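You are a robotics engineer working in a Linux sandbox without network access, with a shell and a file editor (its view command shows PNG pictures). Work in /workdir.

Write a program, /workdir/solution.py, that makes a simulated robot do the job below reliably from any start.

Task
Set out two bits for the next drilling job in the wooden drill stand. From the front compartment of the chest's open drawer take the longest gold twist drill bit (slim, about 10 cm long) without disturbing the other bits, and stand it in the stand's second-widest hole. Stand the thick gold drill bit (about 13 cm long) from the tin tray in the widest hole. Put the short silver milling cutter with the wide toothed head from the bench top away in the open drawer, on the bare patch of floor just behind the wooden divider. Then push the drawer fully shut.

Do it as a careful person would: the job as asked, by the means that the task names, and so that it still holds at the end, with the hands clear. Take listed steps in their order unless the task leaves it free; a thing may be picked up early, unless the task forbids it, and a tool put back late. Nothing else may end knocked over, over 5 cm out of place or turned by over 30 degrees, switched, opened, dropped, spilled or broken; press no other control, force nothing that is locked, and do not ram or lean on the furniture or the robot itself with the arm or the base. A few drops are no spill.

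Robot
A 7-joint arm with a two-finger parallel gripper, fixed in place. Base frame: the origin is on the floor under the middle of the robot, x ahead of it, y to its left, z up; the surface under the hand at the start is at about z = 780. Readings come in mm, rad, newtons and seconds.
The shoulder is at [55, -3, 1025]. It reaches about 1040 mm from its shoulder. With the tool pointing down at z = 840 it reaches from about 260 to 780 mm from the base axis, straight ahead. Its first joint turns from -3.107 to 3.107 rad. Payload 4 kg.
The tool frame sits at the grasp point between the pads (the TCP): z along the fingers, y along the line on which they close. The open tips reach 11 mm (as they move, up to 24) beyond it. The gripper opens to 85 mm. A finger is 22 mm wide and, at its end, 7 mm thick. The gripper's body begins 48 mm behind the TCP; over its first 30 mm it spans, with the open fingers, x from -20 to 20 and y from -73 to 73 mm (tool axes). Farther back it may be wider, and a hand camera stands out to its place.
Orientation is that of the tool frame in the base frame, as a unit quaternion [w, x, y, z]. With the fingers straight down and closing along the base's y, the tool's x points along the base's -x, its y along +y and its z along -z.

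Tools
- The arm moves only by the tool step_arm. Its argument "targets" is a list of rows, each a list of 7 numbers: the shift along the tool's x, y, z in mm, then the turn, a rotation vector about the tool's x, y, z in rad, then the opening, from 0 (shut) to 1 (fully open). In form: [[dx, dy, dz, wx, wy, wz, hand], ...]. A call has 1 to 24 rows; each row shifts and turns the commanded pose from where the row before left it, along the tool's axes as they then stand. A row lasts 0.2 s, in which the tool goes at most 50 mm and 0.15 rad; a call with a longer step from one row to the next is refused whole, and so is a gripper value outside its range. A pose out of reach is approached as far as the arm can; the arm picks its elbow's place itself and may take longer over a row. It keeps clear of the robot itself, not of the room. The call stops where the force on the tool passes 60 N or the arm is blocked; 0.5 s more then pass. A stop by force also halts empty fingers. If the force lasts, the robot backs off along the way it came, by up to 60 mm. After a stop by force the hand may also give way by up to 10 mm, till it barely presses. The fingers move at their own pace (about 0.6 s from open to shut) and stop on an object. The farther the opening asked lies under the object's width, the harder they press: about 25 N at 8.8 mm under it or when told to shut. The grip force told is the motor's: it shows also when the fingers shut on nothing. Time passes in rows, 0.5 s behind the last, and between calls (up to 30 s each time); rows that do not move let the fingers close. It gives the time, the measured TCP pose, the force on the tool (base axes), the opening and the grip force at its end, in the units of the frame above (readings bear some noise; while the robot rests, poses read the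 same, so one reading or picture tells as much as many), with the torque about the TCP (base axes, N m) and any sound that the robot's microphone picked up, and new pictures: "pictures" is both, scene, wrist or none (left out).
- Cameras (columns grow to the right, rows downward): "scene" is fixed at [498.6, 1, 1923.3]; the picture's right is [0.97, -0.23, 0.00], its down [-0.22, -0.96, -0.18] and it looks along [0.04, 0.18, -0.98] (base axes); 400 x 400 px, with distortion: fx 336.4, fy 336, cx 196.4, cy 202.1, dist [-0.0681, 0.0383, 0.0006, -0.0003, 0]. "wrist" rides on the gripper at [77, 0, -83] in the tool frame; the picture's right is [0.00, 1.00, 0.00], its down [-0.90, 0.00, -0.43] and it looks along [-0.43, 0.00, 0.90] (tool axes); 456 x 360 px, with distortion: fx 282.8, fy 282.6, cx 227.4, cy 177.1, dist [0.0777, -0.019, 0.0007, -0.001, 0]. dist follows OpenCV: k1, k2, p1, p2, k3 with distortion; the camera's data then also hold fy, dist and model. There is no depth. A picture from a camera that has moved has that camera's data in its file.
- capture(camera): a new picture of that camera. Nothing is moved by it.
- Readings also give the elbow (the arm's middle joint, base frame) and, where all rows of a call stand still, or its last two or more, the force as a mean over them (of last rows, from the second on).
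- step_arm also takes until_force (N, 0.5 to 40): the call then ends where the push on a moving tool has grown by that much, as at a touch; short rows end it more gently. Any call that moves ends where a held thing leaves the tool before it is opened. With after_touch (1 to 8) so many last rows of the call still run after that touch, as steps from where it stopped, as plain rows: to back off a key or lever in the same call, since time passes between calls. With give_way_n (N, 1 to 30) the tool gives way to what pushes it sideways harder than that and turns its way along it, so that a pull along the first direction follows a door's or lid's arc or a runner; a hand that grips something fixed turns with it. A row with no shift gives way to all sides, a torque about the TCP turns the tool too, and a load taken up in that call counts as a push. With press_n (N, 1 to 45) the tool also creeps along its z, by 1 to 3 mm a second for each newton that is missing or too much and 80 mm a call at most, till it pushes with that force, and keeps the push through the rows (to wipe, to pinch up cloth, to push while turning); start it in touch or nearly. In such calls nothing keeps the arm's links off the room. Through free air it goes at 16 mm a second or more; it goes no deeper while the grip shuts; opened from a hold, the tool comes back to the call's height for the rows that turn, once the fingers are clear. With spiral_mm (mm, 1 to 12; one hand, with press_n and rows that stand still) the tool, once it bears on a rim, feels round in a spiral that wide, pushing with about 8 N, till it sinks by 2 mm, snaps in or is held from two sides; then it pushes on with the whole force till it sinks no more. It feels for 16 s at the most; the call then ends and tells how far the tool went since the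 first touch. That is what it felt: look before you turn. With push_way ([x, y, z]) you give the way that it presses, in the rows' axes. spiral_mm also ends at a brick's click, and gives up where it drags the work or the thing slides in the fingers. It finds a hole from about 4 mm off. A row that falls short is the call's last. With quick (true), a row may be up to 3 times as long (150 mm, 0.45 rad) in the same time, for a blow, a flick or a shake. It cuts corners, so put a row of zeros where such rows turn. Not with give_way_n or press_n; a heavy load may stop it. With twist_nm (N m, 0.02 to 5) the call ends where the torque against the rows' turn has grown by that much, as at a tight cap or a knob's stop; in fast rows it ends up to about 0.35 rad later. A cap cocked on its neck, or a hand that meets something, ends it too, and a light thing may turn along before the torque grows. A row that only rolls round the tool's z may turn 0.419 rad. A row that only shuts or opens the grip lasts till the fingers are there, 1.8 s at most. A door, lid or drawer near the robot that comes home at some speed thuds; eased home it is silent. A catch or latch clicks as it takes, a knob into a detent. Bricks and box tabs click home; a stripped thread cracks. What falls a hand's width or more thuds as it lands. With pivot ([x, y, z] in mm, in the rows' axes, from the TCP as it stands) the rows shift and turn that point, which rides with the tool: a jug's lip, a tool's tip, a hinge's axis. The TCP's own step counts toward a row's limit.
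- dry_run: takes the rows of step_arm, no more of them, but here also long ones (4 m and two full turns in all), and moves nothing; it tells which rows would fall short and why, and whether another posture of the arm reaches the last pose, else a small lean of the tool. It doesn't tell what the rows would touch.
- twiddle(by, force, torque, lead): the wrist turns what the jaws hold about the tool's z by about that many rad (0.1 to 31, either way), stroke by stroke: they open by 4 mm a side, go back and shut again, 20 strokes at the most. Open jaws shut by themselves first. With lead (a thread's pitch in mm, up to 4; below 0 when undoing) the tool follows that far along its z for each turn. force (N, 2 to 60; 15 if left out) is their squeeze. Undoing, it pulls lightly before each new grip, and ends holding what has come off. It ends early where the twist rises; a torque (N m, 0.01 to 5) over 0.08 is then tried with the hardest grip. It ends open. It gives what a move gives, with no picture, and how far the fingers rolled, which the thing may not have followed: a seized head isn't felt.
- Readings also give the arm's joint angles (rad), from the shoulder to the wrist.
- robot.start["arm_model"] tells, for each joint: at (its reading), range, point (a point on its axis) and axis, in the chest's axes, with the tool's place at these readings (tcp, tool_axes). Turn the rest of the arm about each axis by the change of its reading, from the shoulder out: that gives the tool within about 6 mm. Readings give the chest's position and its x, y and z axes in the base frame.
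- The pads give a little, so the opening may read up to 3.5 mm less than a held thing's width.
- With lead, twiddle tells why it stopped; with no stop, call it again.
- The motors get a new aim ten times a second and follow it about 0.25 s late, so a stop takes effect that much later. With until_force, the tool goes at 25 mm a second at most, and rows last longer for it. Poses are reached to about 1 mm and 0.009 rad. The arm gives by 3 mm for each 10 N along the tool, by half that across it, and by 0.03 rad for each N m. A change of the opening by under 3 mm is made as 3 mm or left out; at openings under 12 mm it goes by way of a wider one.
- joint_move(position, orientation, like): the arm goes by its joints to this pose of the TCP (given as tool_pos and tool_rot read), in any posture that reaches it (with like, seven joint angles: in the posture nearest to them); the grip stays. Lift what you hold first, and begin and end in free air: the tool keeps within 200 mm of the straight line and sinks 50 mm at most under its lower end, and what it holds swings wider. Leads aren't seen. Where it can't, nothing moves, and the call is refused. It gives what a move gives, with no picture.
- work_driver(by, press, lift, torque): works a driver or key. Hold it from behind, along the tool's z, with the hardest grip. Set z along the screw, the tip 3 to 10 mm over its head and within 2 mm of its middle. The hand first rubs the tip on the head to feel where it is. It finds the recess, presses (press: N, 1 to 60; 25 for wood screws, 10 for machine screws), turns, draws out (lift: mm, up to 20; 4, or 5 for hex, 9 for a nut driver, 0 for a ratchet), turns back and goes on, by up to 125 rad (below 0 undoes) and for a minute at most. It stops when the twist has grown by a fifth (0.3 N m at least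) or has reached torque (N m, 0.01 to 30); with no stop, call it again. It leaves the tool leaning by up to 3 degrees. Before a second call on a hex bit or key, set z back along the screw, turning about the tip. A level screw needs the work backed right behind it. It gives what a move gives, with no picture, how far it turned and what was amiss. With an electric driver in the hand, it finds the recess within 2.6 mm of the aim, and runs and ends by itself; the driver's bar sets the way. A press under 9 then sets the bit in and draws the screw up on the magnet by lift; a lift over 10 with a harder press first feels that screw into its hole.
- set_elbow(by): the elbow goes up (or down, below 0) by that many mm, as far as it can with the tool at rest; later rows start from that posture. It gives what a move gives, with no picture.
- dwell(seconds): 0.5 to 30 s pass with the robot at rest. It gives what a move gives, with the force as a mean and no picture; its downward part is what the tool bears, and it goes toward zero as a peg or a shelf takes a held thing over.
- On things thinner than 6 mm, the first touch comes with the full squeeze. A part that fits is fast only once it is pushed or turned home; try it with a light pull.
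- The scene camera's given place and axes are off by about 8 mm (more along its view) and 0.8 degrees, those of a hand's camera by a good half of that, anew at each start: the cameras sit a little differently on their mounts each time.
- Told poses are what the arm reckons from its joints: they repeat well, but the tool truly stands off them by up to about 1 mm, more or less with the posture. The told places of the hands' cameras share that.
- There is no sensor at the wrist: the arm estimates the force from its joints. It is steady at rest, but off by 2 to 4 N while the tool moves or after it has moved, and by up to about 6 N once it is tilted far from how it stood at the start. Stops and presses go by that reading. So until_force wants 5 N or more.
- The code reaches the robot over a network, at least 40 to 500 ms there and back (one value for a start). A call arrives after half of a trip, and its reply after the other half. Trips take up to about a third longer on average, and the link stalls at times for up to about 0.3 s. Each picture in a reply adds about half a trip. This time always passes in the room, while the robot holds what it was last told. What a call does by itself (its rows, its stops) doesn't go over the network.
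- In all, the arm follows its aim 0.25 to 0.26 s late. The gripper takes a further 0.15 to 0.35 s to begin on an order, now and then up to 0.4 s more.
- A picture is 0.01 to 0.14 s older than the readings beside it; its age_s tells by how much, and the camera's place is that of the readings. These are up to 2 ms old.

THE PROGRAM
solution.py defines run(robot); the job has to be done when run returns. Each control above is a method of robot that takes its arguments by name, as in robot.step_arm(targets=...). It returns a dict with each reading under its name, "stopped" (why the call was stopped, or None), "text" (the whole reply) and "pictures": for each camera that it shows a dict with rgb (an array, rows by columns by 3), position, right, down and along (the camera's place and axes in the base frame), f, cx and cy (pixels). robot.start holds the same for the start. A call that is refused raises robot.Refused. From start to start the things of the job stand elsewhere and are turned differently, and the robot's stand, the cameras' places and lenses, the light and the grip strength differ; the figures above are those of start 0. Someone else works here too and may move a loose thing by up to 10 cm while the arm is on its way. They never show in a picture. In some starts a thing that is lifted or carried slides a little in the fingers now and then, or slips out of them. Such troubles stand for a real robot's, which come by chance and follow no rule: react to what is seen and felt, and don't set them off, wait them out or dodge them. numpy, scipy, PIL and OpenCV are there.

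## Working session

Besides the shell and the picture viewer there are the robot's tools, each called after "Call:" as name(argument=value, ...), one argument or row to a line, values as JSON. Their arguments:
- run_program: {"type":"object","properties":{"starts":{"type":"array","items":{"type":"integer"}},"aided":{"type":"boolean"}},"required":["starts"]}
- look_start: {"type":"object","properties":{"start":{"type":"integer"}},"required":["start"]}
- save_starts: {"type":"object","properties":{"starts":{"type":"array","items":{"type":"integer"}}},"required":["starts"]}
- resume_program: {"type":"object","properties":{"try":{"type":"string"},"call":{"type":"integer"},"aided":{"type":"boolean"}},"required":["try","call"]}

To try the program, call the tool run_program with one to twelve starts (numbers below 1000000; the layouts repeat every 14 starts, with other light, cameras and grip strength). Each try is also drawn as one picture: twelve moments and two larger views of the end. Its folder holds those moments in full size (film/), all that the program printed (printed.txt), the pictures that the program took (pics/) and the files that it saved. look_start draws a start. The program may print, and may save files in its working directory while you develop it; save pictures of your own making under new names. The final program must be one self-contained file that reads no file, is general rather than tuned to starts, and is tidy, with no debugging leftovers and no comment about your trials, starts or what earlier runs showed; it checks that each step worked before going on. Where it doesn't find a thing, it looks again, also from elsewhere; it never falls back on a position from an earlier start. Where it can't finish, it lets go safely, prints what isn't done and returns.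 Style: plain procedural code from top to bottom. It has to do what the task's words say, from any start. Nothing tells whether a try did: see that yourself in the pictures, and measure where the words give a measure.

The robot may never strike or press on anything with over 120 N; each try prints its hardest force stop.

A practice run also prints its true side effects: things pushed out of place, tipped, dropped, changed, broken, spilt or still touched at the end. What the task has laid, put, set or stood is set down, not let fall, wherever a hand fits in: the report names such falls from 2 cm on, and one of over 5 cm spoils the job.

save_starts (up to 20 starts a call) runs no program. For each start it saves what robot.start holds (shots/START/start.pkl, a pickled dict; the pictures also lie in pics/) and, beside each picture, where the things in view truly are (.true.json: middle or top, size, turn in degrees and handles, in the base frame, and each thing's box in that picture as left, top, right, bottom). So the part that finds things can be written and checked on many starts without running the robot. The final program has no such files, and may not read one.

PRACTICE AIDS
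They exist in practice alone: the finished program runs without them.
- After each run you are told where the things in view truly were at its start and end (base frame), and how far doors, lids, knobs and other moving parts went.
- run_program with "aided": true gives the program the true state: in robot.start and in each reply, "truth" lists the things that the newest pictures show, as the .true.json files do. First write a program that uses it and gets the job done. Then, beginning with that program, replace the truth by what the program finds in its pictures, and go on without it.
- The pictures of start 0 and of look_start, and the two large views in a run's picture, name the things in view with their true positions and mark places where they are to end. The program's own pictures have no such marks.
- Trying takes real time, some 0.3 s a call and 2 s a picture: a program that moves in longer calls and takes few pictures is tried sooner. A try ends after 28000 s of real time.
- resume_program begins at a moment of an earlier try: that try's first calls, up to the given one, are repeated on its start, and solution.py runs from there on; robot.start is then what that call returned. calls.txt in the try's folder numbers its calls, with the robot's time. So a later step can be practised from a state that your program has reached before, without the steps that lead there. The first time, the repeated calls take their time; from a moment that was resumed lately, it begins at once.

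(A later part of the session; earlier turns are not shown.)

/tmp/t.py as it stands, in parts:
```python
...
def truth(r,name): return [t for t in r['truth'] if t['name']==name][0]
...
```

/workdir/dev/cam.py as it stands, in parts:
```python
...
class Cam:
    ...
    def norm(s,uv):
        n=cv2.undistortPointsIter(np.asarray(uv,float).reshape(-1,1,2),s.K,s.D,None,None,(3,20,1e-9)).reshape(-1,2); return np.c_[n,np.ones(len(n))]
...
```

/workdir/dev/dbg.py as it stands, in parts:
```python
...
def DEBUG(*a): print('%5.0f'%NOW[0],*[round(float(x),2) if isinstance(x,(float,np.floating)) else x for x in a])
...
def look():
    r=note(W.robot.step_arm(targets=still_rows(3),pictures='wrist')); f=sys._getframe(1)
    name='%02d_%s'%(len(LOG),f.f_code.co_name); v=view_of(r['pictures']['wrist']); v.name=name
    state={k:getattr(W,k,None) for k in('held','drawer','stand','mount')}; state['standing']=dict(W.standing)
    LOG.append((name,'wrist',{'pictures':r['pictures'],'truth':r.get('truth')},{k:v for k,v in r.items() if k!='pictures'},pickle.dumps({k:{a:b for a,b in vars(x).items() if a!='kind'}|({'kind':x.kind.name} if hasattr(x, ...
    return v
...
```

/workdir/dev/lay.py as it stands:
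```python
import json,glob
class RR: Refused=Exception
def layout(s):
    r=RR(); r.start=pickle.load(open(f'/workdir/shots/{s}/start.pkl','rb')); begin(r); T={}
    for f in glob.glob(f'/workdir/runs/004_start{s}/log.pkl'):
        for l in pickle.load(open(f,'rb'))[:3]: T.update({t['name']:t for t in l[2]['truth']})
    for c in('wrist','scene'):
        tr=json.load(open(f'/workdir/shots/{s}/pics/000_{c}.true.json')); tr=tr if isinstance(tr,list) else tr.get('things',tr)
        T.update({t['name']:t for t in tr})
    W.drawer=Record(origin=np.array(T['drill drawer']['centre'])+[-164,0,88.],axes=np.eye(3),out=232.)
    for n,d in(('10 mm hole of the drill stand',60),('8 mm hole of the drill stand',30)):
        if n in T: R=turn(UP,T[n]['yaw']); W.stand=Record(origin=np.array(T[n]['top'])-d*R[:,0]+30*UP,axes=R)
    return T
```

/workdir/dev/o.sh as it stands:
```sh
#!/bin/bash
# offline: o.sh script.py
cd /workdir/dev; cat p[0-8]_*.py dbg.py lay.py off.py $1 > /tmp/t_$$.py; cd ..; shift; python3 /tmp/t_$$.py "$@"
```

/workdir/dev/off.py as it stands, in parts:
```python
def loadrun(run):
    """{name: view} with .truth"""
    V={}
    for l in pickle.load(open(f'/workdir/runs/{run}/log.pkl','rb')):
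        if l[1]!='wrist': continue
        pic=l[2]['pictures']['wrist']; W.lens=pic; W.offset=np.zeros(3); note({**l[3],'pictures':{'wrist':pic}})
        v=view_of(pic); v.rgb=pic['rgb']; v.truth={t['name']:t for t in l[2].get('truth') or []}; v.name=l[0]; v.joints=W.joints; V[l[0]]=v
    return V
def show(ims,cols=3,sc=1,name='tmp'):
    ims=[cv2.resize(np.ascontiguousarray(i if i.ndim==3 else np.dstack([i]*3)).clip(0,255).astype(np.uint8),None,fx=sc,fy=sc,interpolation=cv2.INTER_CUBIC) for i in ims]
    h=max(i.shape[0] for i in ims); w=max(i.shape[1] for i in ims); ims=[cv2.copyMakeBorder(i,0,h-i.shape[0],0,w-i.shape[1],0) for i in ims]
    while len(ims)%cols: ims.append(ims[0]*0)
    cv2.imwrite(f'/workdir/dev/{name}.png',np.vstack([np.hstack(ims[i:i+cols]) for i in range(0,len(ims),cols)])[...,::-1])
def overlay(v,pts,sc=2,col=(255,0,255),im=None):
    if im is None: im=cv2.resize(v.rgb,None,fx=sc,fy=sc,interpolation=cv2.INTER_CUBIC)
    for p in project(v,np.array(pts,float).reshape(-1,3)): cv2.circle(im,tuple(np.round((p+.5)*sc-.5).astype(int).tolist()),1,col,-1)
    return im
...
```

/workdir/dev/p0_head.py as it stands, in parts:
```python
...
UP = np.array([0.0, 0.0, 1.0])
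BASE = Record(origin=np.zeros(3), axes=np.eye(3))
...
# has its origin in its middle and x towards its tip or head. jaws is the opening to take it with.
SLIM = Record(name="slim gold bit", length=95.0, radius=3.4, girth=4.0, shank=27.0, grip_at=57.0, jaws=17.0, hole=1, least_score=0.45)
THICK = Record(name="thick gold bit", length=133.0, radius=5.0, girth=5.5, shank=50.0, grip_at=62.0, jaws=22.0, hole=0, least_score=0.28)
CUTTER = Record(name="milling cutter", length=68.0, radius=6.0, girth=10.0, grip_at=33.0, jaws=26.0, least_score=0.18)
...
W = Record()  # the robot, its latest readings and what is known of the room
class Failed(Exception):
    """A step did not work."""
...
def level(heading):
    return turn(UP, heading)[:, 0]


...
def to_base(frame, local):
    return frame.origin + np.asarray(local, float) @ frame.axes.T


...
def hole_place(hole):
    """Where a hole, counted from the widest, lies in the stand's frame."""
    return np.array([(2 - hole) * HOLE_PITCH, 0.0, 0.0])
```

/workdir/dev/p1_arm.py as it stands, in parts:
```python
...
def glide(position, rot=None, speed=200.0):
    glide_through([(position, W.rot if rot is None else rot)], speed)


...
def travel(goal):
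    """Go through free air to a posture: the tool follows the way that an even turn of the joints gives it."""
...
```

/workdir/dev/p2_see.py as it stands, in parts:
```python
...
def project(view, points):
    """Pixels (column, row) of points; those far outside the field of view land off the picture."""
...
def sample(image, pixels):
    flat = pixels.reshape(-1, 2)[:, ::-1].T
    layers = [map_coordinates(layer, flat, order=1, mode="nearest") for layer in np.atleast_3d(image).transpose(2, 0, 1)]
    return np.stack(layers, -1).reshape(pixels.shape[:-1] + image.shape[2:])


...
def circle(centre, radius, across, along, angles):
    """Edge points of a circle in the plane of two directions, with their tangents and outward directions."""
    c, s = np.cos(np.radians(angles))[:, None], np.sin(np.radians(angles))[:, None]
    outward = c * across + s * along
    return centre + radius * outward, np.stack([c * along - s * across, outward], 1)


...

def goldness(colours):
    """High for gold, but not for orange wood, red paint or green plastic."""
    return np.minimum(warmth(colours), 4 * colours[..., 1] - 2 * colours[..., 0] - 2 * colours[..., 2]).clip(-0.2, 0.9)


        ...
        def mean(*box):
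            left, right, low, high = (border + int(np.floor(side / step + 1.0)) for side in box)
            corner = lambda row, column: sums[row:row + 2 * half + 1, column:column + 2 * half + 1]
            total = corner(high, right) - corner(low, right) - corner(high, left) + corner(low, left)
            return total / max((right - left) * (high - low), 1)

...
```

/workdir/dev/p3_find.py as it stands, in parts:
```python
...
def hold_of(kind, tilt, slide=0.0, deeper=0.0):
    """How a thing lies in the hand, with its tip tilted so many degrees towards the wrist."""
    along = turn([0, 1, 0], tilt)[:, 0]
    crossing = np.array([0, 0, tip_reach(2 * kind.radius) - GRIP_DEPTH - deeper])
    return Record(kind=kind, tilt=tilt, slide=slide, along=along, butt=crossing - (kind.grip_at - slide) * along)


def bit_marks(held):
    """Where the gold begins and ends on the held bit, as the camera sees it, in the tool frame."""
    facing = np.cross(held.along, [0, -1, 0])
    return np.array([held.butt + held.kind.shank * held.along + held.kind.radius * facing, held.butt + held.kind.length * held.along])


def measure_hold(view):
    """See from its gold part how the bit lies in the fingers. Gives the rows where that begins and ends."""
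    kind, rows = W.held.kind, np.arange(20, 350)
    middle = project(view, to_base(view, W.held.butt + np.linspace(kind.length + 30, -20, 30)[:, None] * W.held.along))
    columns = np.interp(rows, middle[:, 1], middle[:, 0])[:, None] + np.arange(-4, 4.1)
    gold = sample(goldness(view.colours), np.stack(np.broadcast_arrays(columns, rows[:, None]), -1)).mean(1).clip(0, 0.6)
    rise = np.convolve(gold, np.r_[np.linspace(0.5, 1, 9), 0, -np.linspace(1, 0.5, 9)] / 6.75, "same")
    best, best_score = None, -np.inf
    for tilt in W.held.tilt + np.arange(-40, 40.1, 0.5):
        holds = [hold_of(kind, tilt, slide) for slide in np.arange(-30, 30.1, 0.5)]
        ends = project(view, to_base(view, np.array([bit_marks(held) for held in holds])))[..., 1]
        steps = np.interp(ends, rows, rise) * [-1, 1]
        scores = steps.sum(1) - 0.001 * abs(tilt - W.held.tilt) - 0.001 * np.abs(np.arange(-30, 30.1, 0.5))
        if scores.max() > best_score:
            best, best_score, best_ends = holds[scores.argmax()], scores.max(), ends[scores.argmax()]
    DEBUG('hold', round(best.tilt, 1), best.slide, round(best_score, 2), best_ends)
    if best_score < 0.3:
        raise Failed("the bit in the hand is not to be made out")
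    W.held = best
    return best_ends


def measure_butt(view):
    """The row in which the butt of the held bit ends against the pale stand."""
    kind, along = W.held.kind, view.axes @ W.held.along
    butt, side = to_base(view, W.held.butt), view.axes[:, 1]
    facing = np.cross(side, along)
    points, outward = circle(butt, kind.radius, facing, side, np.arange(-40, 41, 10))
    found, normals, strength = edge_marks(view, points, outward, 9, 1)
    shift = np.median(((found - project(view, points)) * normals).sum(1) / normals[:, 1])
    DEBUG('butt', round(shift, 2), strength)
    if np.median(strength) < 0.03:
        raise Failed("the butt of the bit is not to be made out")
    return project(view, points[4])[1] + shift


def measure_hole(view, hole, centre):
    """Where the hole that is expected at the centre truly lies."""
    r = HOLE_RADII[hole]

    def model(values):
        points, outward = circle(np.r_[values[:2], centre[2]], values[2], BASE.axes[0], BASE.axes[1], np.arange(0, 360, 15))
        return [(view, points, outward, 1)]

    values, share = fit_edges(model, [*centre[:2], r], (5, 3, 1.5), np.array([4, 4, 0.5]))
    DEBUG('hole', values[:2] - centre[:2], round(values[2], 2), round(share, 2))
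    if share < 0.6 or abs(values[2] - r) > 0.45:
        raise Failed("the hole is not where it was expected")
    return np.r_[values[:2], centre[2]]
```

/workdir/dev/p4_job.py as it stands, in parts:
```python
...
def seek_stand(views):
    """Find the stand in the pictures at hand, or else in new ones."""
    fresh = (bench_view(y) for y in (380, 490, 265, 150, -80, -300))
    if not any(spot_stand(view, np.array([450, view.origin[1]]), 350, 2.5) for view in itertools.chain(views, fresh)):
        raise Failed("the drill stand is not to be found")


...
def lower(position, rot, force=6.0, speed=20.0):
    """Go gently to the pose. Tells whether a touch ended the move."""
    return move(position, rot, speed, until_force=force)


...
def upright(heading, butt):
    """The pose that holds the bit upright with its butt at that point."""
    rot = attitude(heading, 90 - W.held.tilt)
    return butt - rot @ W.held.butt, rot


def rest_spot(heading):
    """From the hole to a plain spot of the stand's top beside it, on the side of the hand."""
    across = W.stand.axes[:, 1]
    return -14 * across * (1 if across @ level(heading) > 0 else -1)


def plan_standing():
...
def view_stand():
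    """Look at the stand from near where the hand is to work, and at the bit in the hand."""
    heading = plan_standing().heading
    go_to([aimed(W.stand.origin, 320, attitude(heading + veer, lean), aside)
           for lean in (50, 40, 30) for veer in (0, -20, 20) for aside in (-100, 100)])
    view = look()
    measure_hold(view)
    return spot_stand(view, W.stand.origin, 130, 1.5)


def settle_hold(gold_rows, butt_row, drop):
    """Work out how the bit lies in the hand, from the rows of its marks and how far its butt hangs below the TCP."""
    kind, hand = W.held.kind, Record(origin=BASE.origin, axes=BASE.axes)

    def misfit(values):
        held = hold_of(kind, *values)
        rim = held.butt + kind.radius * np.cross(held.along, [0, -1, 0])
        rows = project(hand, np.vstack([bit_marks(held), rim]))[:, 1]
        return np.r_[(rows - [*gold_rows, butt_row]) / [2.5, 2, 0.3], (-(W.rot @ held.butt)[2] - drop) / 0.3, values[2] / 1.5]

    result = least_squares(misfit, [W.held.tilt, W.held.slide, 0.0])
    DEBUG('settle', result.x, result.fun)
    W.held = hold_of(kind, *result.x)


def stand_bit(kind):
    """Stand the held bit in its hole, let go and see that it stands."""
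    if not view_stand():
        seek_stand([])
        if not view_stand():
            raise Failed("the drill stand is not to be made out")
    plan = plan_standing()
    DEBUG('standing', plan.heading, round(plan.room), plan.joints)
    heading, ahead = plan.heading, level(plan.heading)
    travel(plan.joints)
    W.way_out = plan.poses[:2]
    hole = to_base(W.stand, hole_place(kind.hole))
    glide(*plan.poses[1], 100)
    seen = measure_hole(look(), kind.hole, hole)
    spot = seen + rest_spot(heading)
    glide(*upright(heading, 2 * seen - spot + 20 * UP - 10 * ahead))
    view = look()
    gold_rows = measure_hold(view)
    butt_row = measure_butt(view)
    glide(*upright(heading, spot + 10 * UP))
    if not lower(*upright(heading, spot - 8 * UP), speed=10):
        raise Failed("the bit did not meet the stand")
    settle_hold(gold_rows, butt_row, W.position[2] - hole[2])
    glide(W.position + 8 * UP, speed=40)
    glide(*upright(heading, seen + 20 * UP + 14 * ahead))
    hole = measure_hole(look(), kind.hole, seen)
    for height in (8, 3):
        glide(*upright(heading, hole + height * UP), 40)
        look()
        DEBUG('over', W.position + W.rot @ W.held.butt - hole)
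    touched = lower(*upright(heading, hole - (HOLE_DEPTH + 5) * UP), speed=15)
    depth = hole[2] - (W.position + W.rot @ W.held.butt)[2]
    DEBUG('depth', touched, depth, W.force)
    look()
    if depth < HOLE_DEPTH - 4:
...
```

View /workdir/dev/tmp.png

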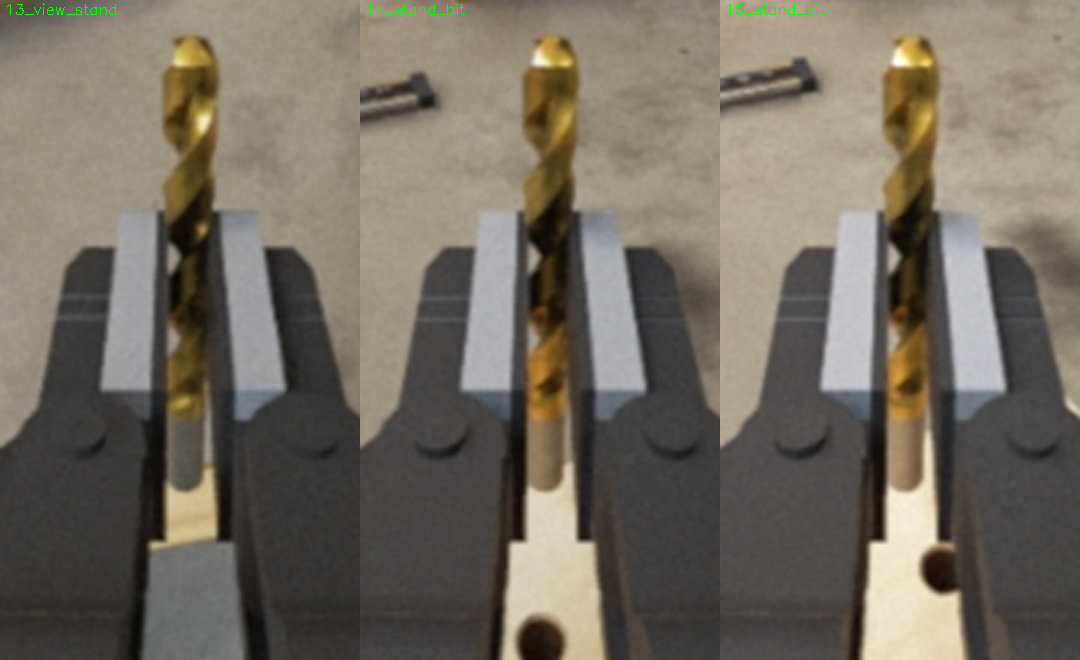

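```bash
cd /workdir/dev; cat > t1.py <<'E'
V=loadrun('014_start0'); V2=loadrun('013_start0')
ims=[]
for v in (V['15_stand_bit'],V2['30_view_stand']):
    ims+=[v.rgb,(goldness(v.colours)+.2)*230]
show(ims,2,1.3)
E
./o.sh t1.py
```

```text
(no output)
```

View /workdir/dev/tmp.png

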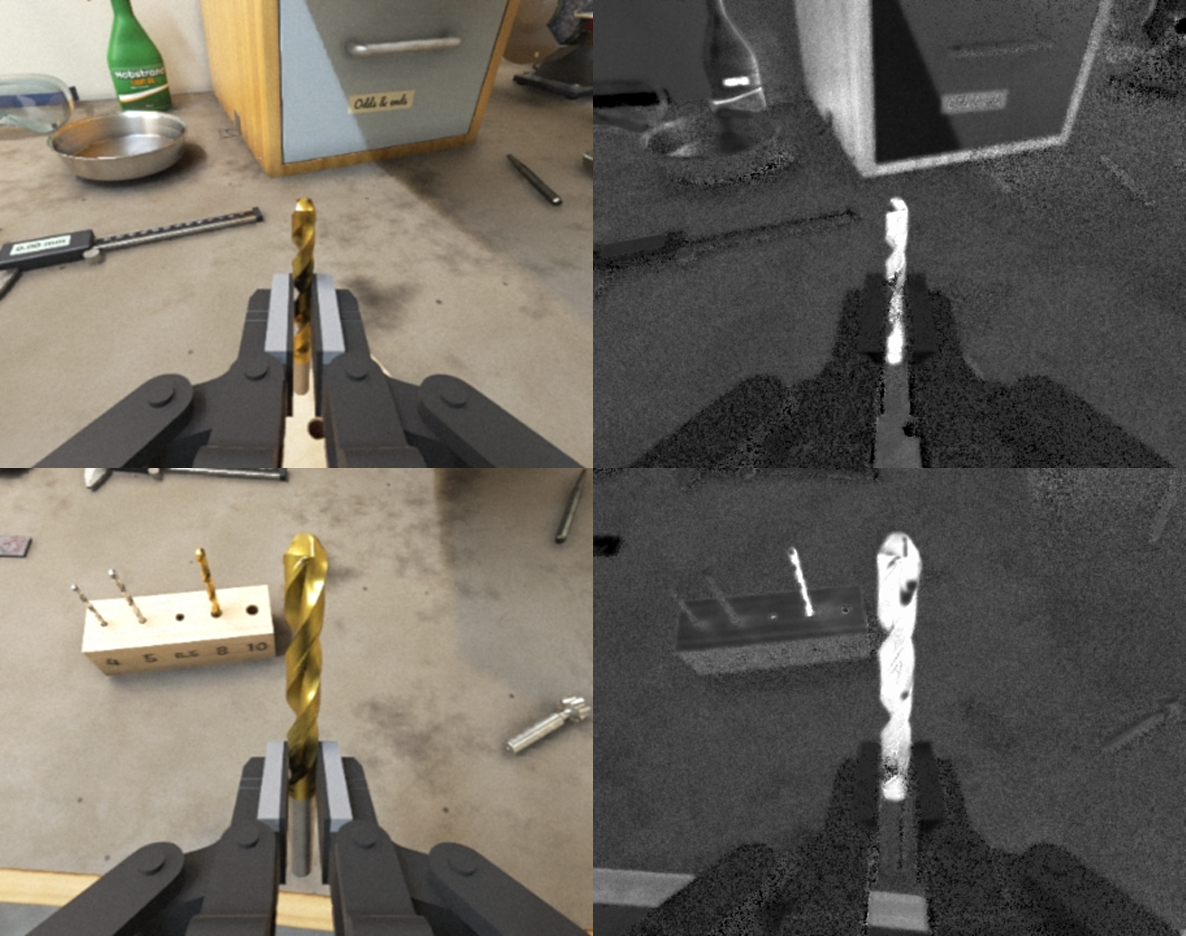

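```bash
cd /workdir/dev; python3 - <<'E'
s=open('p3_find.py').read()
old=s[s.index("def measure_hold(view):"):s.index("def measure_butt(view):")]
new='''def gold_rows(view):
    """The rows of the picture in which the gold part of the held bit begins and ends."""
    kind, rows = W.held.kind, np.arange(5, 350)
    axis = W.held.butt + np.linspace(kind.length + 30, -20, 30)[:, None] * W.held.along
    middle, flank = (project(view, to_base(view, axis + (0, y, 0))) for y in (0, kind.radius))
    centre, half = np.interp(rows, middle[:, 1], middle[:, 0]), np.interp(rows, middle[:, 1], flank[:, 0] - middle[:, 0])
    gold = gaussian_filter(goldness(view.colours, 1.3), 0.8)

    def band(first, last):
        columns = centre[:, None] + half[:, None] * np.linspace(first, last, 9)
        return sample(gold, np.stack(np.broadcast_arrays(columns, rows[:, None]), -1))

    background = np.maximum(np.maximum(band(1.4, 2).mean(1), band(-2, -1.4).mean(1)) + 0.15, np.median(gold) + 0.33)
    total = np.cumsum(np.clip(np.percentile(band(-0.7, 0.7), 70, axis=1) - background, -0.25, 0.25))
    gain = total - np.minimum.accumulate(total)
    if gain.max() < 8:
        raise Failed("the bit in the hand is not to be made out")
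    return rows[[gain.argmax(), total[:gain.argmax()].argmin()]] + 0.5


def measure_hold(rows, butt_row=None, drop=None):
    """Work out how the bit lies in the hand from the rows of its gold part.

    The row of its butt and how far that hangs below the TCP, where they are known, make it exact.
    """
    kind, hand = W.held.kind, Record(origin=BASE.origin, axes=BASE.axes)

    def misfit(values):
        held = hold_of(kind, *values)
        rim = held.butt + kind.radius * np.cross(held.along, [0, -1, 0])
        marks = project(hand, np.array([rim + kind.shank * held.along, held.butt + kind.length * held.along, rim]))[:, 1]
        errors = [*((marks[:2] - rows) / 1.5), (values[0] - W.held.tilt) / 8, values[2] / 1.5]
        if butt_row is not None:
            errors += [(marks[2] - butt_row) / 0.3, (-(W.rot @ held.butt)[2] - drop) / 0.3]
        return errors

    result = least_squares(misfit, [W.held.tilt, W.held.slide, 0.0])
    DEBUG('hold', rows, butt_row, result.x, result.fun)
    W.held = hold_of(kind, *result.x)


'''
s=s.replace(old,new)
old=s[s.index("def bit_marks(held):"):s.index("def gold_rows(view):")]
s=s.replace(old,"")
open('p3_find.py','w').write(s)
s=open('p2_see.py').read()
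s=s.replace("def goldness(colours):","def goldness(colours, most=0.9):").replace(".clip(-0.2, 0.9)",".clip(-0.2, most)")
open('p2_see.py','w').write(s)
s=open('p4_job.py').read()
old=s[s.index("def settle_hold("):s.index("def stand_bit(kind):")]
s=s.replace(old,"")
s=s.replace("    measure_hold(view)\n    return spot_stand","    measure_hold(gold_rows(view))\n    return spot_stand")
s=s.replace("    gold_rows = measure_hold(view)\n","    rows = gold_rows(view)\n    measure_hold(rows)\n").replace("settle_hold(gold_rows, butt_row,","measure_hold(rows, butt_row,")
open('p4_job.py','w').write(s)
s=open('p0_head.py').read()
s=s.replace("shank=27.0","shank=23.0")
open('p0_head.py','w').write(s)
s=open('off.py').read()
s=s.replace("v.joints=W.joints; V[l[0]]=v","v.joints=W.joints; V[l[0]]=v; v.state=pickle.loads(l[4]) if len(l)>4 else None")
s+='''
KINDS={k.name:k for k in (SLIM,THICK,CUTTER)}
def restore(v):
    for k,x in v.state.items():
        if isinstance(x,dict) and k!='standing':
            x=Record(**x)
            if hasattr(x,'kind'): x.kind=KINDS[x.kind]
        setattr(W,k,x)
    v.held=W.held; W.position,W.rot,W.opening,W.joints=v.origin,v.axes,v.opening,v.joints
    return v
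'''
open('off.py','w').write(s)
E
cat > t1.py <<'E'
for r in ('012_start0','013_start0','014_start0'):
  for n,v in loadrun(r).items():
    restore(v)
    if W.held is not None:
        print(r,n,end=''); measure_hold(gold_rows(v))
E
./o.sh t1.py
```

```text
012_start0 13_view_stand  117 hold [277.5 149.5] None [14.28  5.03 -0.01] [ 0.   -0.    0.03 -0.  ]
012_start0 14_stand_bit  117 hold [278.5 148.5] None [13.19  4.88 -0.07] [ 0.04 -0.02  0.34 -0.05]
012_start0 15_stand_bit  117 hold [278.5 148.5] None [13.19  4.88 -0.07] [ 0.04 -0.02  0.34 -0.05]
012_start0 16_stand_bit  117 hold [278.5 148.5] None [13.34  4.97  0.02] [-0.01  0.01 -0.12  0.02]
012_start0 17_stand_bit  117 hold [278.5 148.5] None [13.34  4.97  0.02] [-0.01  0.01 -0.12  0.02]
012_start0 18_stand_bit  117 hold [278.5 148.5] None [13.34  4.97  0.02] [-0.01  0.01 -0.12  0.02]
012_start0 19_stand_bit  117 hold [271.5 148.5] None [17.88  7.42 -0.09] [ 0.06 -0.02  0.45 -0.06]
013_start0 13_view_stand  178 hold [278.5 149.5] None [13.62  4.7   0.01] [-0.01  0.   -0.05  0.01]
013_start0 14_stand_bit  178 hold [278.5 148.5] None [13.16  4.85 -0.08] [ 0.05 -0.02  0.4  -0.06]
013_start0 15_stand_bit  178 hold [278.5 148.5] None [13.16  4.85 -0.08] [ 0.05 -0.02  0.4  -0.06]
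013_start0 16_stand_bit  178 hold [278.5 148.5] None [13.31  4.95  0.02] [-0.01  0.   -0.08  0.01]
013_start0 17_stand_bit  178 hold [278.5 148.5] None [13.31  4.95  0.02] [-0.01  0.   -0.08  0.01]
013_start0 18_stand_bit  178 hold [278.5 148.5] None [13.31  4.95  0.02] [-0.01  0.   -0.08  0.01]
013_start0 19_stand_bit  178 hold [272.5 147.5] None [16.93  7.25 -0.08] [ 0.05 -0.02  0.38 -0.05]
013_start0 30_view_stand  178 hold [254.5  50.5] None [14.67  3.01 -0.36] [ 0.15 -0.05  0.58 -0.24]
014_start0 13_view_stand   85 hold [279.5 152.5] None [13.9   3.63  0.  ] [-0.    0.   -0.01  0.  ]
014_start0 14_stand_bit   85 hold [279.5 152.5] None [13.76  3.54 -0.1 ] [ 0.06 -0.03  0.47 -0.06]
014_start0 15_stand_bit   85 hold [279.5 151.5] None [13.46  3.8  -0.09] [ 0.05 -0.03  0.43 -0.06]
```

```bash
cd /workdir/dev; cat > t1.py <<'E'
v=restore(loadrun('013_start0')['30_view_stand'])
for sh in (50,48,46,45,44):
    THICK.shank=sh; W.held=hold_of(THICK,10); print(sh,end=''); measure_hold(gold_rows(v))
    h=W.held; print(project(v,to_base(v,h.butt+5*np.cross(h.along,[0,-1,0]))))
E
./o.sh t1.py
```

```text
50  178 hold [254.5  50.5] None [14.67  3.01 -0.36] [ 0.15 -0.05  0.58 -0.24]
[231.08 309.73]
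48  178 hold [254.5  50.5] None [17.67  4.26 -0.51] [ 0.22 -0.06  0.96 -0.34]
[231.04 302.9 ]
46  178 hold [254.5  50.5] None [20.22  5.52 -0.61] [ 0.27 -0.07  1.28 -0.41]
[231.02 297.2 ]
45  178 hold [254.5  50.5] None [21.36  6.15 -0.65] [ 0.29 -0.07  1.42 -0.43]
[231.01 294.68]
44  178 hold [254.5  50.5] None [22.42  6.77 -0.68] [ 0.3  -0.07  1.55 -0.46]
[231.   292.34]
```

```bash
cd /workdir/dev; sed -i 's/shank=50.0/shank=52.0/' p0_head.py; ./build.sh p0_head.py p1_arm.py p2_see.py p3_find.py p4_job.py dbg.py
```

```text
1282 ../solution.py
```

Call:
run_program(
  starts=[0],
  aided=true,
)

```text
start 0: the program ran to its end; ended at 185 s after 108 calls; force stops 0; side effects: dull drill is still touched; picture: runs/015_start0/film.png
truly, at the start (base frame, mm): 6.8 mm twist drill bit middle [556.0, 261.0, 1015.0], turned -42.0 degrees; 8 mm hole of the drill stand top [402.0, 415.0, 790.0], turned -77.0 degrees; used 10 mm twist drill bit middle [584.0, -112.0, 789.0], turned -84.0 degrees; 10 mm hole of the drill stand top [408.0, 385.0, 790.0], turned -77.0 degrees; T-slot mill middle [337.0, 145.0, 788.0], turned -55.0 degrees; drill drawer back compartment top [672.0, 172.0, 1005.0], turned -90.0 degrees; drill drawer middle [639.0, 200.0, 1051.0], slid to 232.0 (shut 0.0, open 285.0); thread tap middle [556.0, 96.0, 1010.0], turned -4.0 degrees; spotting drill middle [548.0, 126.0, 1009.0], turned 4.0 degrees; end mill middle [562.0, 115.0, 1007.0], turned 8.0 degrees; spotting drill middle [567.0, 137.0, 1009.0], turned -1.0 degrees; stub drill bit middle [560.0, 162.0, 1013.0], turned 7.0 degrees; thread tap middle [593.0, 105.0, 1007.0], turned 9.0 degrees; transfer punch middle [571.0, 151.0, 1006.0], turned -171.0 degrees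; thread tap middle [592.0, 115.0, 1007.0], turned 9.0 degrees; centre drill middle [599.0, 100.0, 1007.0], turned 5.0 degrees
truly, at the end (base frame, mm): used 10 mm twist drill bit middle [413.0, 390.0, 908.0], turned -176.0 degrees; 10 mm hole of the drill stand top [408.0, 385.0, 790.0], turned -77.0 degrees; T-slot mill middle [337.0, 145.0, 788.0], turned -55.0 degrees; drill drawer back compartment top [672.0, 172.0, 1005.0], turned -90.0 degrees; drill drawer middle [639.0, 200.0, 1051.0], slid to 232.0 (shut 0.0, open 285.0); 5 mm twist drill bit middle [388.0, 473.0, 833.0], turned -133.0 degrees; drill stand middle [395.0, 444.0, 800.0], turned -77.0 degrees; 3.5 mm twist drill bit middle [566.0, 311.0, 1007.0], turned 1.0 degrees; 4.5 mm twist drill bit middle [568.0, 316.0, 1007.0], turned 1.0 degrees; 5 mm twist drill bit middle [567.0, 307.0, 1007.0], turned 1.0 degrees; 3.5 mm twist drill bit middle [566.0, 295.0, 1007.0], turned 4.0 degrees; 5.5 mm twist drill bit middle [569.0, 300.0, 1008.0], turned 4.0 degrees; 4 mm twist drill bit middle [572.0, 290.0, 1007.0], turned 7.0 degrees; 5.5 mm twist drill bit middle [568.0, 284.0, 1008.0], turned 9.0 degrees; 5.5 mm twist drill bit middle [570.0, 278.0, 1008.0], turned 9.0 degrees; 9 mm twist drill bit middle [573.0, 289.0, 1015.0], turned -22.0 degrees
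truly, parts that move: drill drawer slides from 0 (shut) to 285 (open) mm: 232 at the start, 232 to 232 on the way, 232 at the end; left eye shield turns from 0 (shut) to 95 (open) degrees: -0 at the start, -0 to -0 on the way, -0 at the end; left tool rest slides from 0 (shut) to 14 (open) mm: 0 at the start, 0 to 0 on the way, 0 at the end; left tool rest knob turns from 0 (shut) to 90 (open) degrees: 0 at the start, 0 to 0 on the way, 0 at the end
    raise Failed("the butt of the bit is not to be made out")
<run_path>.Failed: the butt of the bit is not to be made out
```

```bash
cd /workdir; tail -n +14 runs/015_start0/debug.txt | grep -v STOP | cut -c1-220
```

```text
   63 grip [ 0.42 -0.5  -0.21] 6.8
   74 hold [285.5 163.5] None [13.4  -1.21  0.01] [-0.01  0.   -0.08  0.01]
   74 stand 0.61 [397.44 443.15 820.  ] -77.1 1.0
   74 standing -10 20 [ 1.51  0.84  0.    1.78  1.36  1.42 -2.61]
   79 hole [-0.68  0.52] 4.2 1.0
   80 hold [285.5 163.5] None [13.38 -1.22  0.  ] [-0.  0. -0.  0.]
   80 butt -0.63 [0.17 0.16 0.14 0.14 0.15 0.16 0.17 0.17 0.17]
   84 hold [285.5 163.5] 308.4 [13.56 -1.35 -0.25] [-0.31  0.15  0.02 -0.17  0.05 -0.05]
   86 hole [0.14 0.03] 4.24 1.0
   88 over [0.09 0.02 7.95]
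   90 over [-0.04  0.61  2.68]
   94 depth True 29.92 [ 1.8 -1.4  1.4]
  103 recognise thick gold bit 0.35 [ 587.88 -111.1   787.  ]
  103    shank 1.26 0.27
  105 plan {'about': 0, 'lean': -10, 'side': 0, 'shift': array([0., 0., 0.]), 'unlean': 0, 'cost': np.float64(0.0)} 20 [-0.3   0.64  0.    1.2  -0.17  1.36 -1.18]
  116 recognise thick gold bit 0.73 [ 584.48 -107.44  787.  ]
  116    shank 2.68 1.06
  124 fit 0 [ 584.74 -108.93  787.6 ] -83.8 0.6 4.57 0.76
  130 fit 1 [ 584.68 -108.38  786.85] -83.8 0.2 4.65 0.68
  136 fit 2 [ 584.64 -108.77  787.81] -83.9 0.1 4.63 0.6
  136 true [584.0, -112.0, 789.0] -84.0
  141 touched [ 0.07  0.18 -0.16]
  143 grip [-0.23 -0.02  0.34] 10.0
  161 hold [252.5  40.5] None [8.63 3.69 0.2 ] [-0.08  0.03 -0.17  0.13]
  161 stand 0.56 [396.86 442.99 820.  ] -77.2 0.98
  161 standing -10 2 [ 1.5   0.86  0.    1.88 -1.73 -1.47  0.4 ]
  183 hole [-0.53  1.03] 5.48 0.67
  184 hold [252.5   5.5] None [ 9.26 11.07  5.86] [-2.11  0.73  0.08  3.91]
  184 butt -9.6 [0. 0. 0. 0. 0. 0. 0. 0. 0.]
Traceback (most recent call last):
  File "solution.py", line 1278, in run
    try: _run(robot)
         ~~~~^^^^^^^
  File "solution.py", line 1244, in run
    place(kind)
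    ~~~~~^^^^^^
  File "solution.py", line 1169, in stand_bit
    butt_row = measure_butt(view)
  File "solution.py", line 856, in measure_butt
    raise Failed("the butt of the bit is not to be made out")
<run_path>.Failed: the butt of the bit is not to be made out
```

```bash
cd /workdir/dev; cat > t1.py <<'E'
V=loadrun('015_start0'); N=list(V); print(N[-3:])
ims=[]
for n in N[-2:]:
    v=V[n]; ims+=[v.rgb,(goldness(v.colours,1.3)+.2)*170]
show(ims,2,1.3)
E
./o.sh t1.py
```

```text
['30_view_stand', '31_stand_bit', '32_stand_bit']
```

View /workdir/dev/tmp.png

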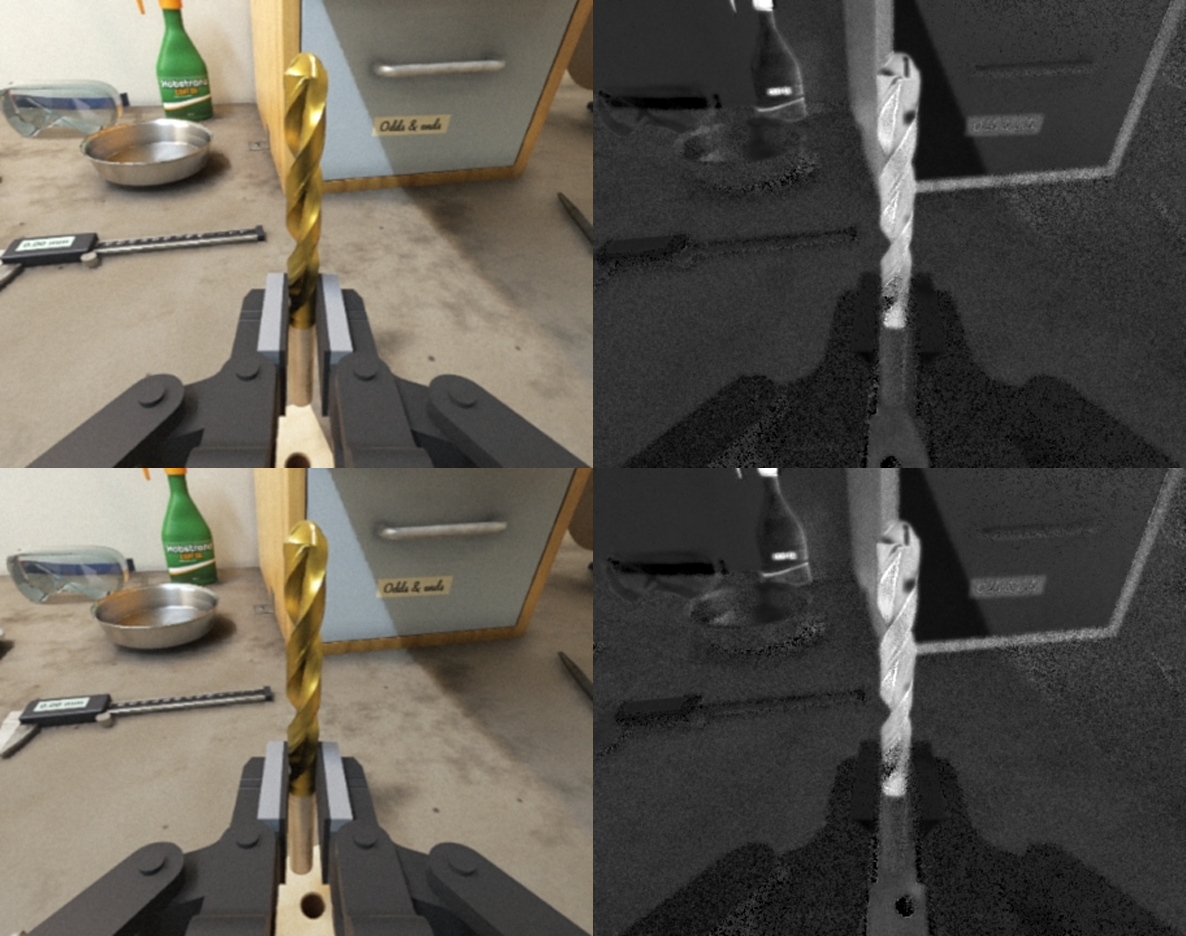

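```bash
cd /workdir/dev; python3 - <<'E'
s=open('p3_find.py').read()
old=s[s.index("def measure_hold(rows"):s.index("def measure_hole(view")]
new='''def mark_rows(held):
    """The rows in which the camera sees the collar (where the gold begins), the tip and the butt of a held bit."""
    rim = held.butt + held.kind.radius * np.cross(held.along, [0, -1, 0])
    return project(BASE, np.array([rim + held.kind.shank * held.along, held.butt + held.kind.length * held.along, rim]))[:, 1]


def fit_hold(rows, drop=None):
    """How the bit lies in the hand, from the rows of its marks, and how badly these agree.

    The row of its butt and how far that hangs below the TCP, where they are known, make it exact.
    """
    def misfit(values):
        held = hold_of(W.held.kind, *values)
        errors = [*((mark_rows(held)[:len(rows)] - rows) / [1.5, 1.5, 0.3][:len(rows)]), (held.tilt - W.held.tilt) / 8, values[2] / 1.5]
        return errors if drop is None else errors + [(-(W.rot @ held.butt)[2] - drop) / 0.3]

    result = least_squares(misfit, [W.held.tilt, W.held.slide, 0.0])
    DEBUG('hold', np.array(rows), result.x, result.fun)
    return hold_of(W.held.kind, *result.x), np.linalg.norm(result.fun)


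def butt_row(view, expected):
    """The row, near the expected one, in which the butt of the held bit ends against the pale stand."""
    rows = expected + np.arange(-18, 18.1, 0.25)
    columns = project(BASE, W.held.butt)[0] + np.arange(-2, 2.1)
    grey = sample(np.exp(view.colours).mean(-1), np.stack(np.broadcast_arrays(columns, rows[:, None]), -1)).mean(1)
    rise = gaussian_filter(grey, 4, order=1) / grey.mean()
    DEBUG('butt', rows[rise.argmax()] - expected, rise.max() * 100)
    if rise.max() < 0.006:
        raise Failed("the butt of the bit is not to be made out")
    return rows[rise.argmax()] + 0.2


'''
s=s.replace(old,new)
s=s.replace("return rows[[gain.argmax(), total[:gain.argmax()].argmin()]] + 0.5","return rows[gain.argmax()] + 0.5, rows[total[:gain.argmax()].argmin()] + 0.5")
open('p3_find.py','w').write(s)
s=open('p4_job.py').read()
s=s.replace("    measure_hold(gold_rows(view))\n","    W.held, _ = fit_hold(gold_rows(view))\n")
old=s[s.index("def stand_bit(kind):"):s.index("    for height in (8, 3):")]
new='''def hover(heading, point, row):
    """A picture with the upright bit a little above the stand, in which a point of its top shows in that row."""
    poses = [upright(heading, point + 20 * UP + ahead * level(heading)) for ahead in range(-30, 36)]
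    glide(*min(poses, key=lambda pose: abs(project(Record(origin=pose[0], axes=pose[1]), point)[1] - row)), 100)
    return look()


def sight_hole(heading, hole):
    """Find the hole, which is expected at this place, past the butt of the bit."""
    return measure_hole(hover(heading, hole, max(339, mark_rows(W.held)[2] + 14)), W.held.kind.hole, hole)


def feel_hold(heading, hole):
    """Find exactly where the butt of the bit is: see it against the stand's top, then set it on that."""
    collar, tip, butt = mark_rows(W.held)
    spot = hole + rest_spot(heading)
    view = hover(heading, 2 * hole - spot, butt + 2)
    seen_collar, seen_tip = gold_rows(view)
    seen_butt = butt_row(view, butt + seen_collar - collar)
    glide(*upright(heading, spot + 15 * UP))
    if not lower(*upright(heading, spot - 12 * UP), speed=10):
        raise Failed("the bit did not meet the stand")
    # Wood behind the tip can pass for gold, so the tip's earlier row gets its chance too.
    fits = [fit_hold([seen_collar, row, seen_butt], W.position[2] - hole[2]) for row in (seen_tip, tip)]
    held, misfit = min(fits, key=lambda fit: fit[1])
    glide(W.position + 10 * UP, speed=40)
    if misfit > 4:
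        raise Failed("the bit has shifted in the fingers")
    W.held = held


def stand_bit(kind):
    """Stand the held bit in its hole, let go and see that it stands."""
    if not view_stand():
        seek_stand([])
        if not view_stand():
            raise Failed("the drill stand is not to be made out")
    plan = plan_standing()
    DEBUG('standing', plan.heading, round(plan.room), plan.joints)
    heading, ahead = plan.heading, level(plan.heading)
    travel(plan.joints)
    W.way_out = plan.poses[:2]
    hole = sight_hole(heading, to_base(W.stand, hole_place(kind.hole)))
    feel_hold(heading, hole)
    hole = sight_hole(heading, hole)
'''
s=s.replace(old,new)
open('p4_job.py','w').write(s)
E
cat > t1.py <<'E'
for r,n in (('015_start0','15_stand_bit'),('015_start0','32_stand_bit'),('014_start0','15_stand_bit')):
    V=loadrun(r); v=restore(V[n]); print(mark_rows(W.held)); print(butt_row(v,mark_rows(W.held)[2]))
E
./o.sh t1.py;  ./build.sh p0_head.py p1_arm.py p2_see.py p3_find.py p4_job.py dbg.py
```

```text
[285.49 163.51 309.02]
  184 butt -0.75 4.21
308.46504259738214
[252.37  40.55 321.3 ]
  184 butt -8.75 3.79
312.74561794022526
[285.22 152.18 311.95]
   85 butt -8.5 4.06
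303.6538833302662
1298 ../solution.py
```

Call:
run_program(
  starts=[0],
  aided=true,
)

```text
start 0: the program ran to its end; ended at 202 s after 122 calls; force stops 0; side effects: dull drill is still touched; picture: runs/016_start0/film.png
truly, at the start (base frame, mm): 6.8 mm twist drill bit middle [556.0, 261.0, 1015.0], turned -42.0 degrees; 8 mm hole of the drill stand top [402.0, 415.0, 790.0], turned -77.0 degrees; used 10 mm twist drill bit middle [584.0, -112.0, 789.0], turned -84.0 degrees; 10 mm hole of the drill stand top [408.0, 385.0, 790.0], turned -77.0 degrees; T-slot mill middle [337.0, 145.0, 788.0], turned -55.0 degrees; drill drawer back compartment top [672.0, 172.0, 1005.0], turned -90.0 degrees; drill drawer middle [639.0, 200.0, 1051.0], slid to 232.0 (shut 0.0, open 285.0); thread tap middle [556.0, 96.0, 1010.0], turned -4.0 degrees; spotting drill middle [548.0, 126.0, 1009.0], turned 4.0 degrees; end mill middle [562.0, 115.0, 1007.0], turned 8.0 degrees; spotting drill middle [567.0, 137.0, 1009.0], turned -1.0 degrees; stub drill bit middle [560.0, 162.0, 1013.0], turned 7.0 degrees; thread tap middle [593.0, 105.0, 1007.0], turned 9.0 degrees; transfer punch middle [571.0, 151.0, 1006.0], turned -171.0 degrees; thread tap middle [592.0, 115.0, 1007.0], turned 9.0 degrees; centre drill middle [599.0, 100.0, 1007.0], turned 5.0 degrees
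truly, at the end (base frame, mm): 6.8 mm twist drill bit middle [403.0, 415.0, 837.0], turned -14.0 degrees; used 10 mm twist drill bit middle [412.0, 384.0, 886.0], turned -11.0 degrees; 10 mm hole of the drill stand top [409.0, 386.0, 790.0], turned -77.0 degrees; T-slot mill middle [337.0, 145.0, 788.0], turned -55.0 degrees; drill drawer back compartment top [672.0, 172.0, 1005.0], turned -90.0 degrees; drill drawer middle [639.0, 200.0, 1051.0], slid to 232.0 (shut 0.0, open 285.0); 5 mm twist drill bit middle [389.0, 473.0, 833.0], turned -134.0 degrees; drill stand middle [395.0, 444.0, 800.0], turned -77.0 degrees; 3.5 mm twist drill bit middle [566.0, 311.0, 1007.0], turned 1.0 degrees; 4.5 mm twist drill bit middle [568.0, 316.0, 1007.0], turned 1.0 degrees; 5 mm twist drill bit middle [567.0, 307.0, 1007.0], turned 1.0 degrees; 3.5 mm twist drill bit middle [566.0, 295.0, 1007.0], turned 4.0 degrees; 5.5 mm twist drill bit middle [569.0, 300.0, 1008.0], turned 4.0 degrees; 4 mm twist drill bit middle [572.0, 290.0, 1007.0], turned 7.0 degrees; 5.5 mm twist drill bit middle [568.0, 284.0, 1008.0], turned 9.0 degrees; 5.5 mm twist drill bit middle [570.0, 278.0, 1008.0], turned 9.0 degrees
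truly, parts that move: drill drawer slides from 0 (shut) to 285 (open) mm: 232 at the start, 232 to 232 on the way, 232 at the end; left eye shield turns from 0 (shut) to 95 (open) degrees: -0 at the start, -0 to -0 on the way, -0 at the end; left tool rest slides from 0 (shut) to 14 (open) mm: 0 at the start, 0 to 0 on the way, 0 at the end; left tool rest knob turns from 0 (shut) to 90 (open) degrees: 0 at the start, 0 to 0 on the way, 0 at the end
    raise Failed("the bit did not go into its hole")
<run_path>.Failed: the bit did not go into its hole
```

```bash
cd /workdir; tail -n +32 runs/016_start0/debug.txt | grep -v "STOP.*asked" | cut -c1-220
```

```text
  122    shank 2.47 1.06
  129 fit 0 [ 584.69 -109.13  788.12] -83.8 0.5 4.56 0.77
  135 fit 1 [ 584.8  -108.63  787.16] -83.9 0.5 4.61 0.65
  141 fit 2 [ 584.68 -108.87  788.09] -83.8 0.4 4.62 0.61
  141 true [584.0, -112.0, 789.0] -84.0
  146 touched [-0.05 -0.38 -0.07]
  148 grip [-0.05 -0.28  1.03] 10.0
  166 hold [252.5  43.5] [10.15  3.31 -0.02] [ 0.01 -0.    0.02 -0.01]
  166 stand 0.57 [397.1  442.93 820.  ] -77.0 1.0
  166 standing -10 2 [ 1.5   0.84  0.    1.88 -1.74 -1.45  0.42]
  186 hole [-0.35  0.7 ] 5.29 1.0
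  188 butt -6.0 3.42
  192 hold [252.5    5.5  312.64] [ 8.87  7.95 -1.73] [-6.73 11.81  0.71 -0.16 -1.15 -8.66]
  192 hold [252.5   43.5  312.64] [13.89  4.56  1.4 ] [ 0.07 -0.45 -0.08  0.47  0.93  0.45]
  195 hole [-0.22  0.07] 5.29 1.0
  197 over [0.19 0.5  8.79]
  199 over [ 0.06 -0.18  2.68]
  200 depth True 0.39 [ 1.4 -1.2  0.2]
Traceback (most recent call last):
  File "solution.py", line 1294, in run
    try: _run(robot)
         ~~~~^^^^^^^
  File "solution.py", line 1260, in run
    place(kind)
    ~~~~~^^^^^^
  File "solution.py", line 1202, in stand_bit
    raise Failed("the bit did not go into its hole")
<run_path>.Failed: the bit did not go into its hole
```

```bash
cd /workdir/dev; cat > t1.py <<'E'
V=loadrun('016_start0'); N=list(V); print(N[-7:])
ims=[]
for n in N[-5:]:
    v=restore(V[n]); h=W.held
    pts,_=circle(to_base(v,h.butt),5,v.axes@np.cross(h.along,[0,-1,0]),v.axes[:,1],np.arange(-90,91,15))
    im=overlay(v,pts,5); ims.append(im[235*5:360*5,203*5:260*5])
    t=v.truth.get('used 10 mm twist drill bit'); print(n,v.origin,t and t['centre'],to_base(v,h.butt+66.5*h.along),to_base(v,h.butt), W.mount)
print(t)
show(ims,5,1)
E
./o.sh t1.py
```

```text
['30_view_stand', '31_hover', '32_hover', '33_hover', '34_stand_bit', '35_stand_bit', '36_stand_bit']
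32_hover [399.48 392.24 902.19] [419.0, 389.0, 908.0] [418.86 388.84 906.57] [419.14 388.65 840.07] [-3.16 -2.07  3.36  0.02 -0.   -0.03]
33_hover [401.57 386.95 901.42] [422.0, 384.0, 906.0] [419.38 383.93 905.99] [419.28 384.02 839.49] [-3.16 -2.07  3.36  0.02 -0.   -0.03]
34_stand_bit [392.59 388.76 890.75] [412.0, 385.0, 895.0] [410.37 385.6  895.29] [410.2  385.74 828.79] [-3.16 -2.07  3.36  0.02 -0.   -0.03]
35_stand_bit [392.47 388.07 884.63] [412.0, 384.0, 889.0] [410.26 384.9  889.18] [410.08 385.06 822.68] [-3.16 -2.07  3.36  0.02 -0.   -0.03]
36_stand_bit [392.41 388.   881.46] [412.0, 384.0, 886.0] [410.19 384.83 886.  ] [410.04 385.01 819.5 ] [-3.16 -2.07  3.36  0.02 -0.   -0.03]
{'name': 'used 10 mm twist drill bit', 'centre': [412.0, 384.0, 886.0], 'size': [133.0, 10.0, 10.0], 'yaw': -11.0, 'tilt': 85, 'foot_top_z': [820.0, 953.0]}
```

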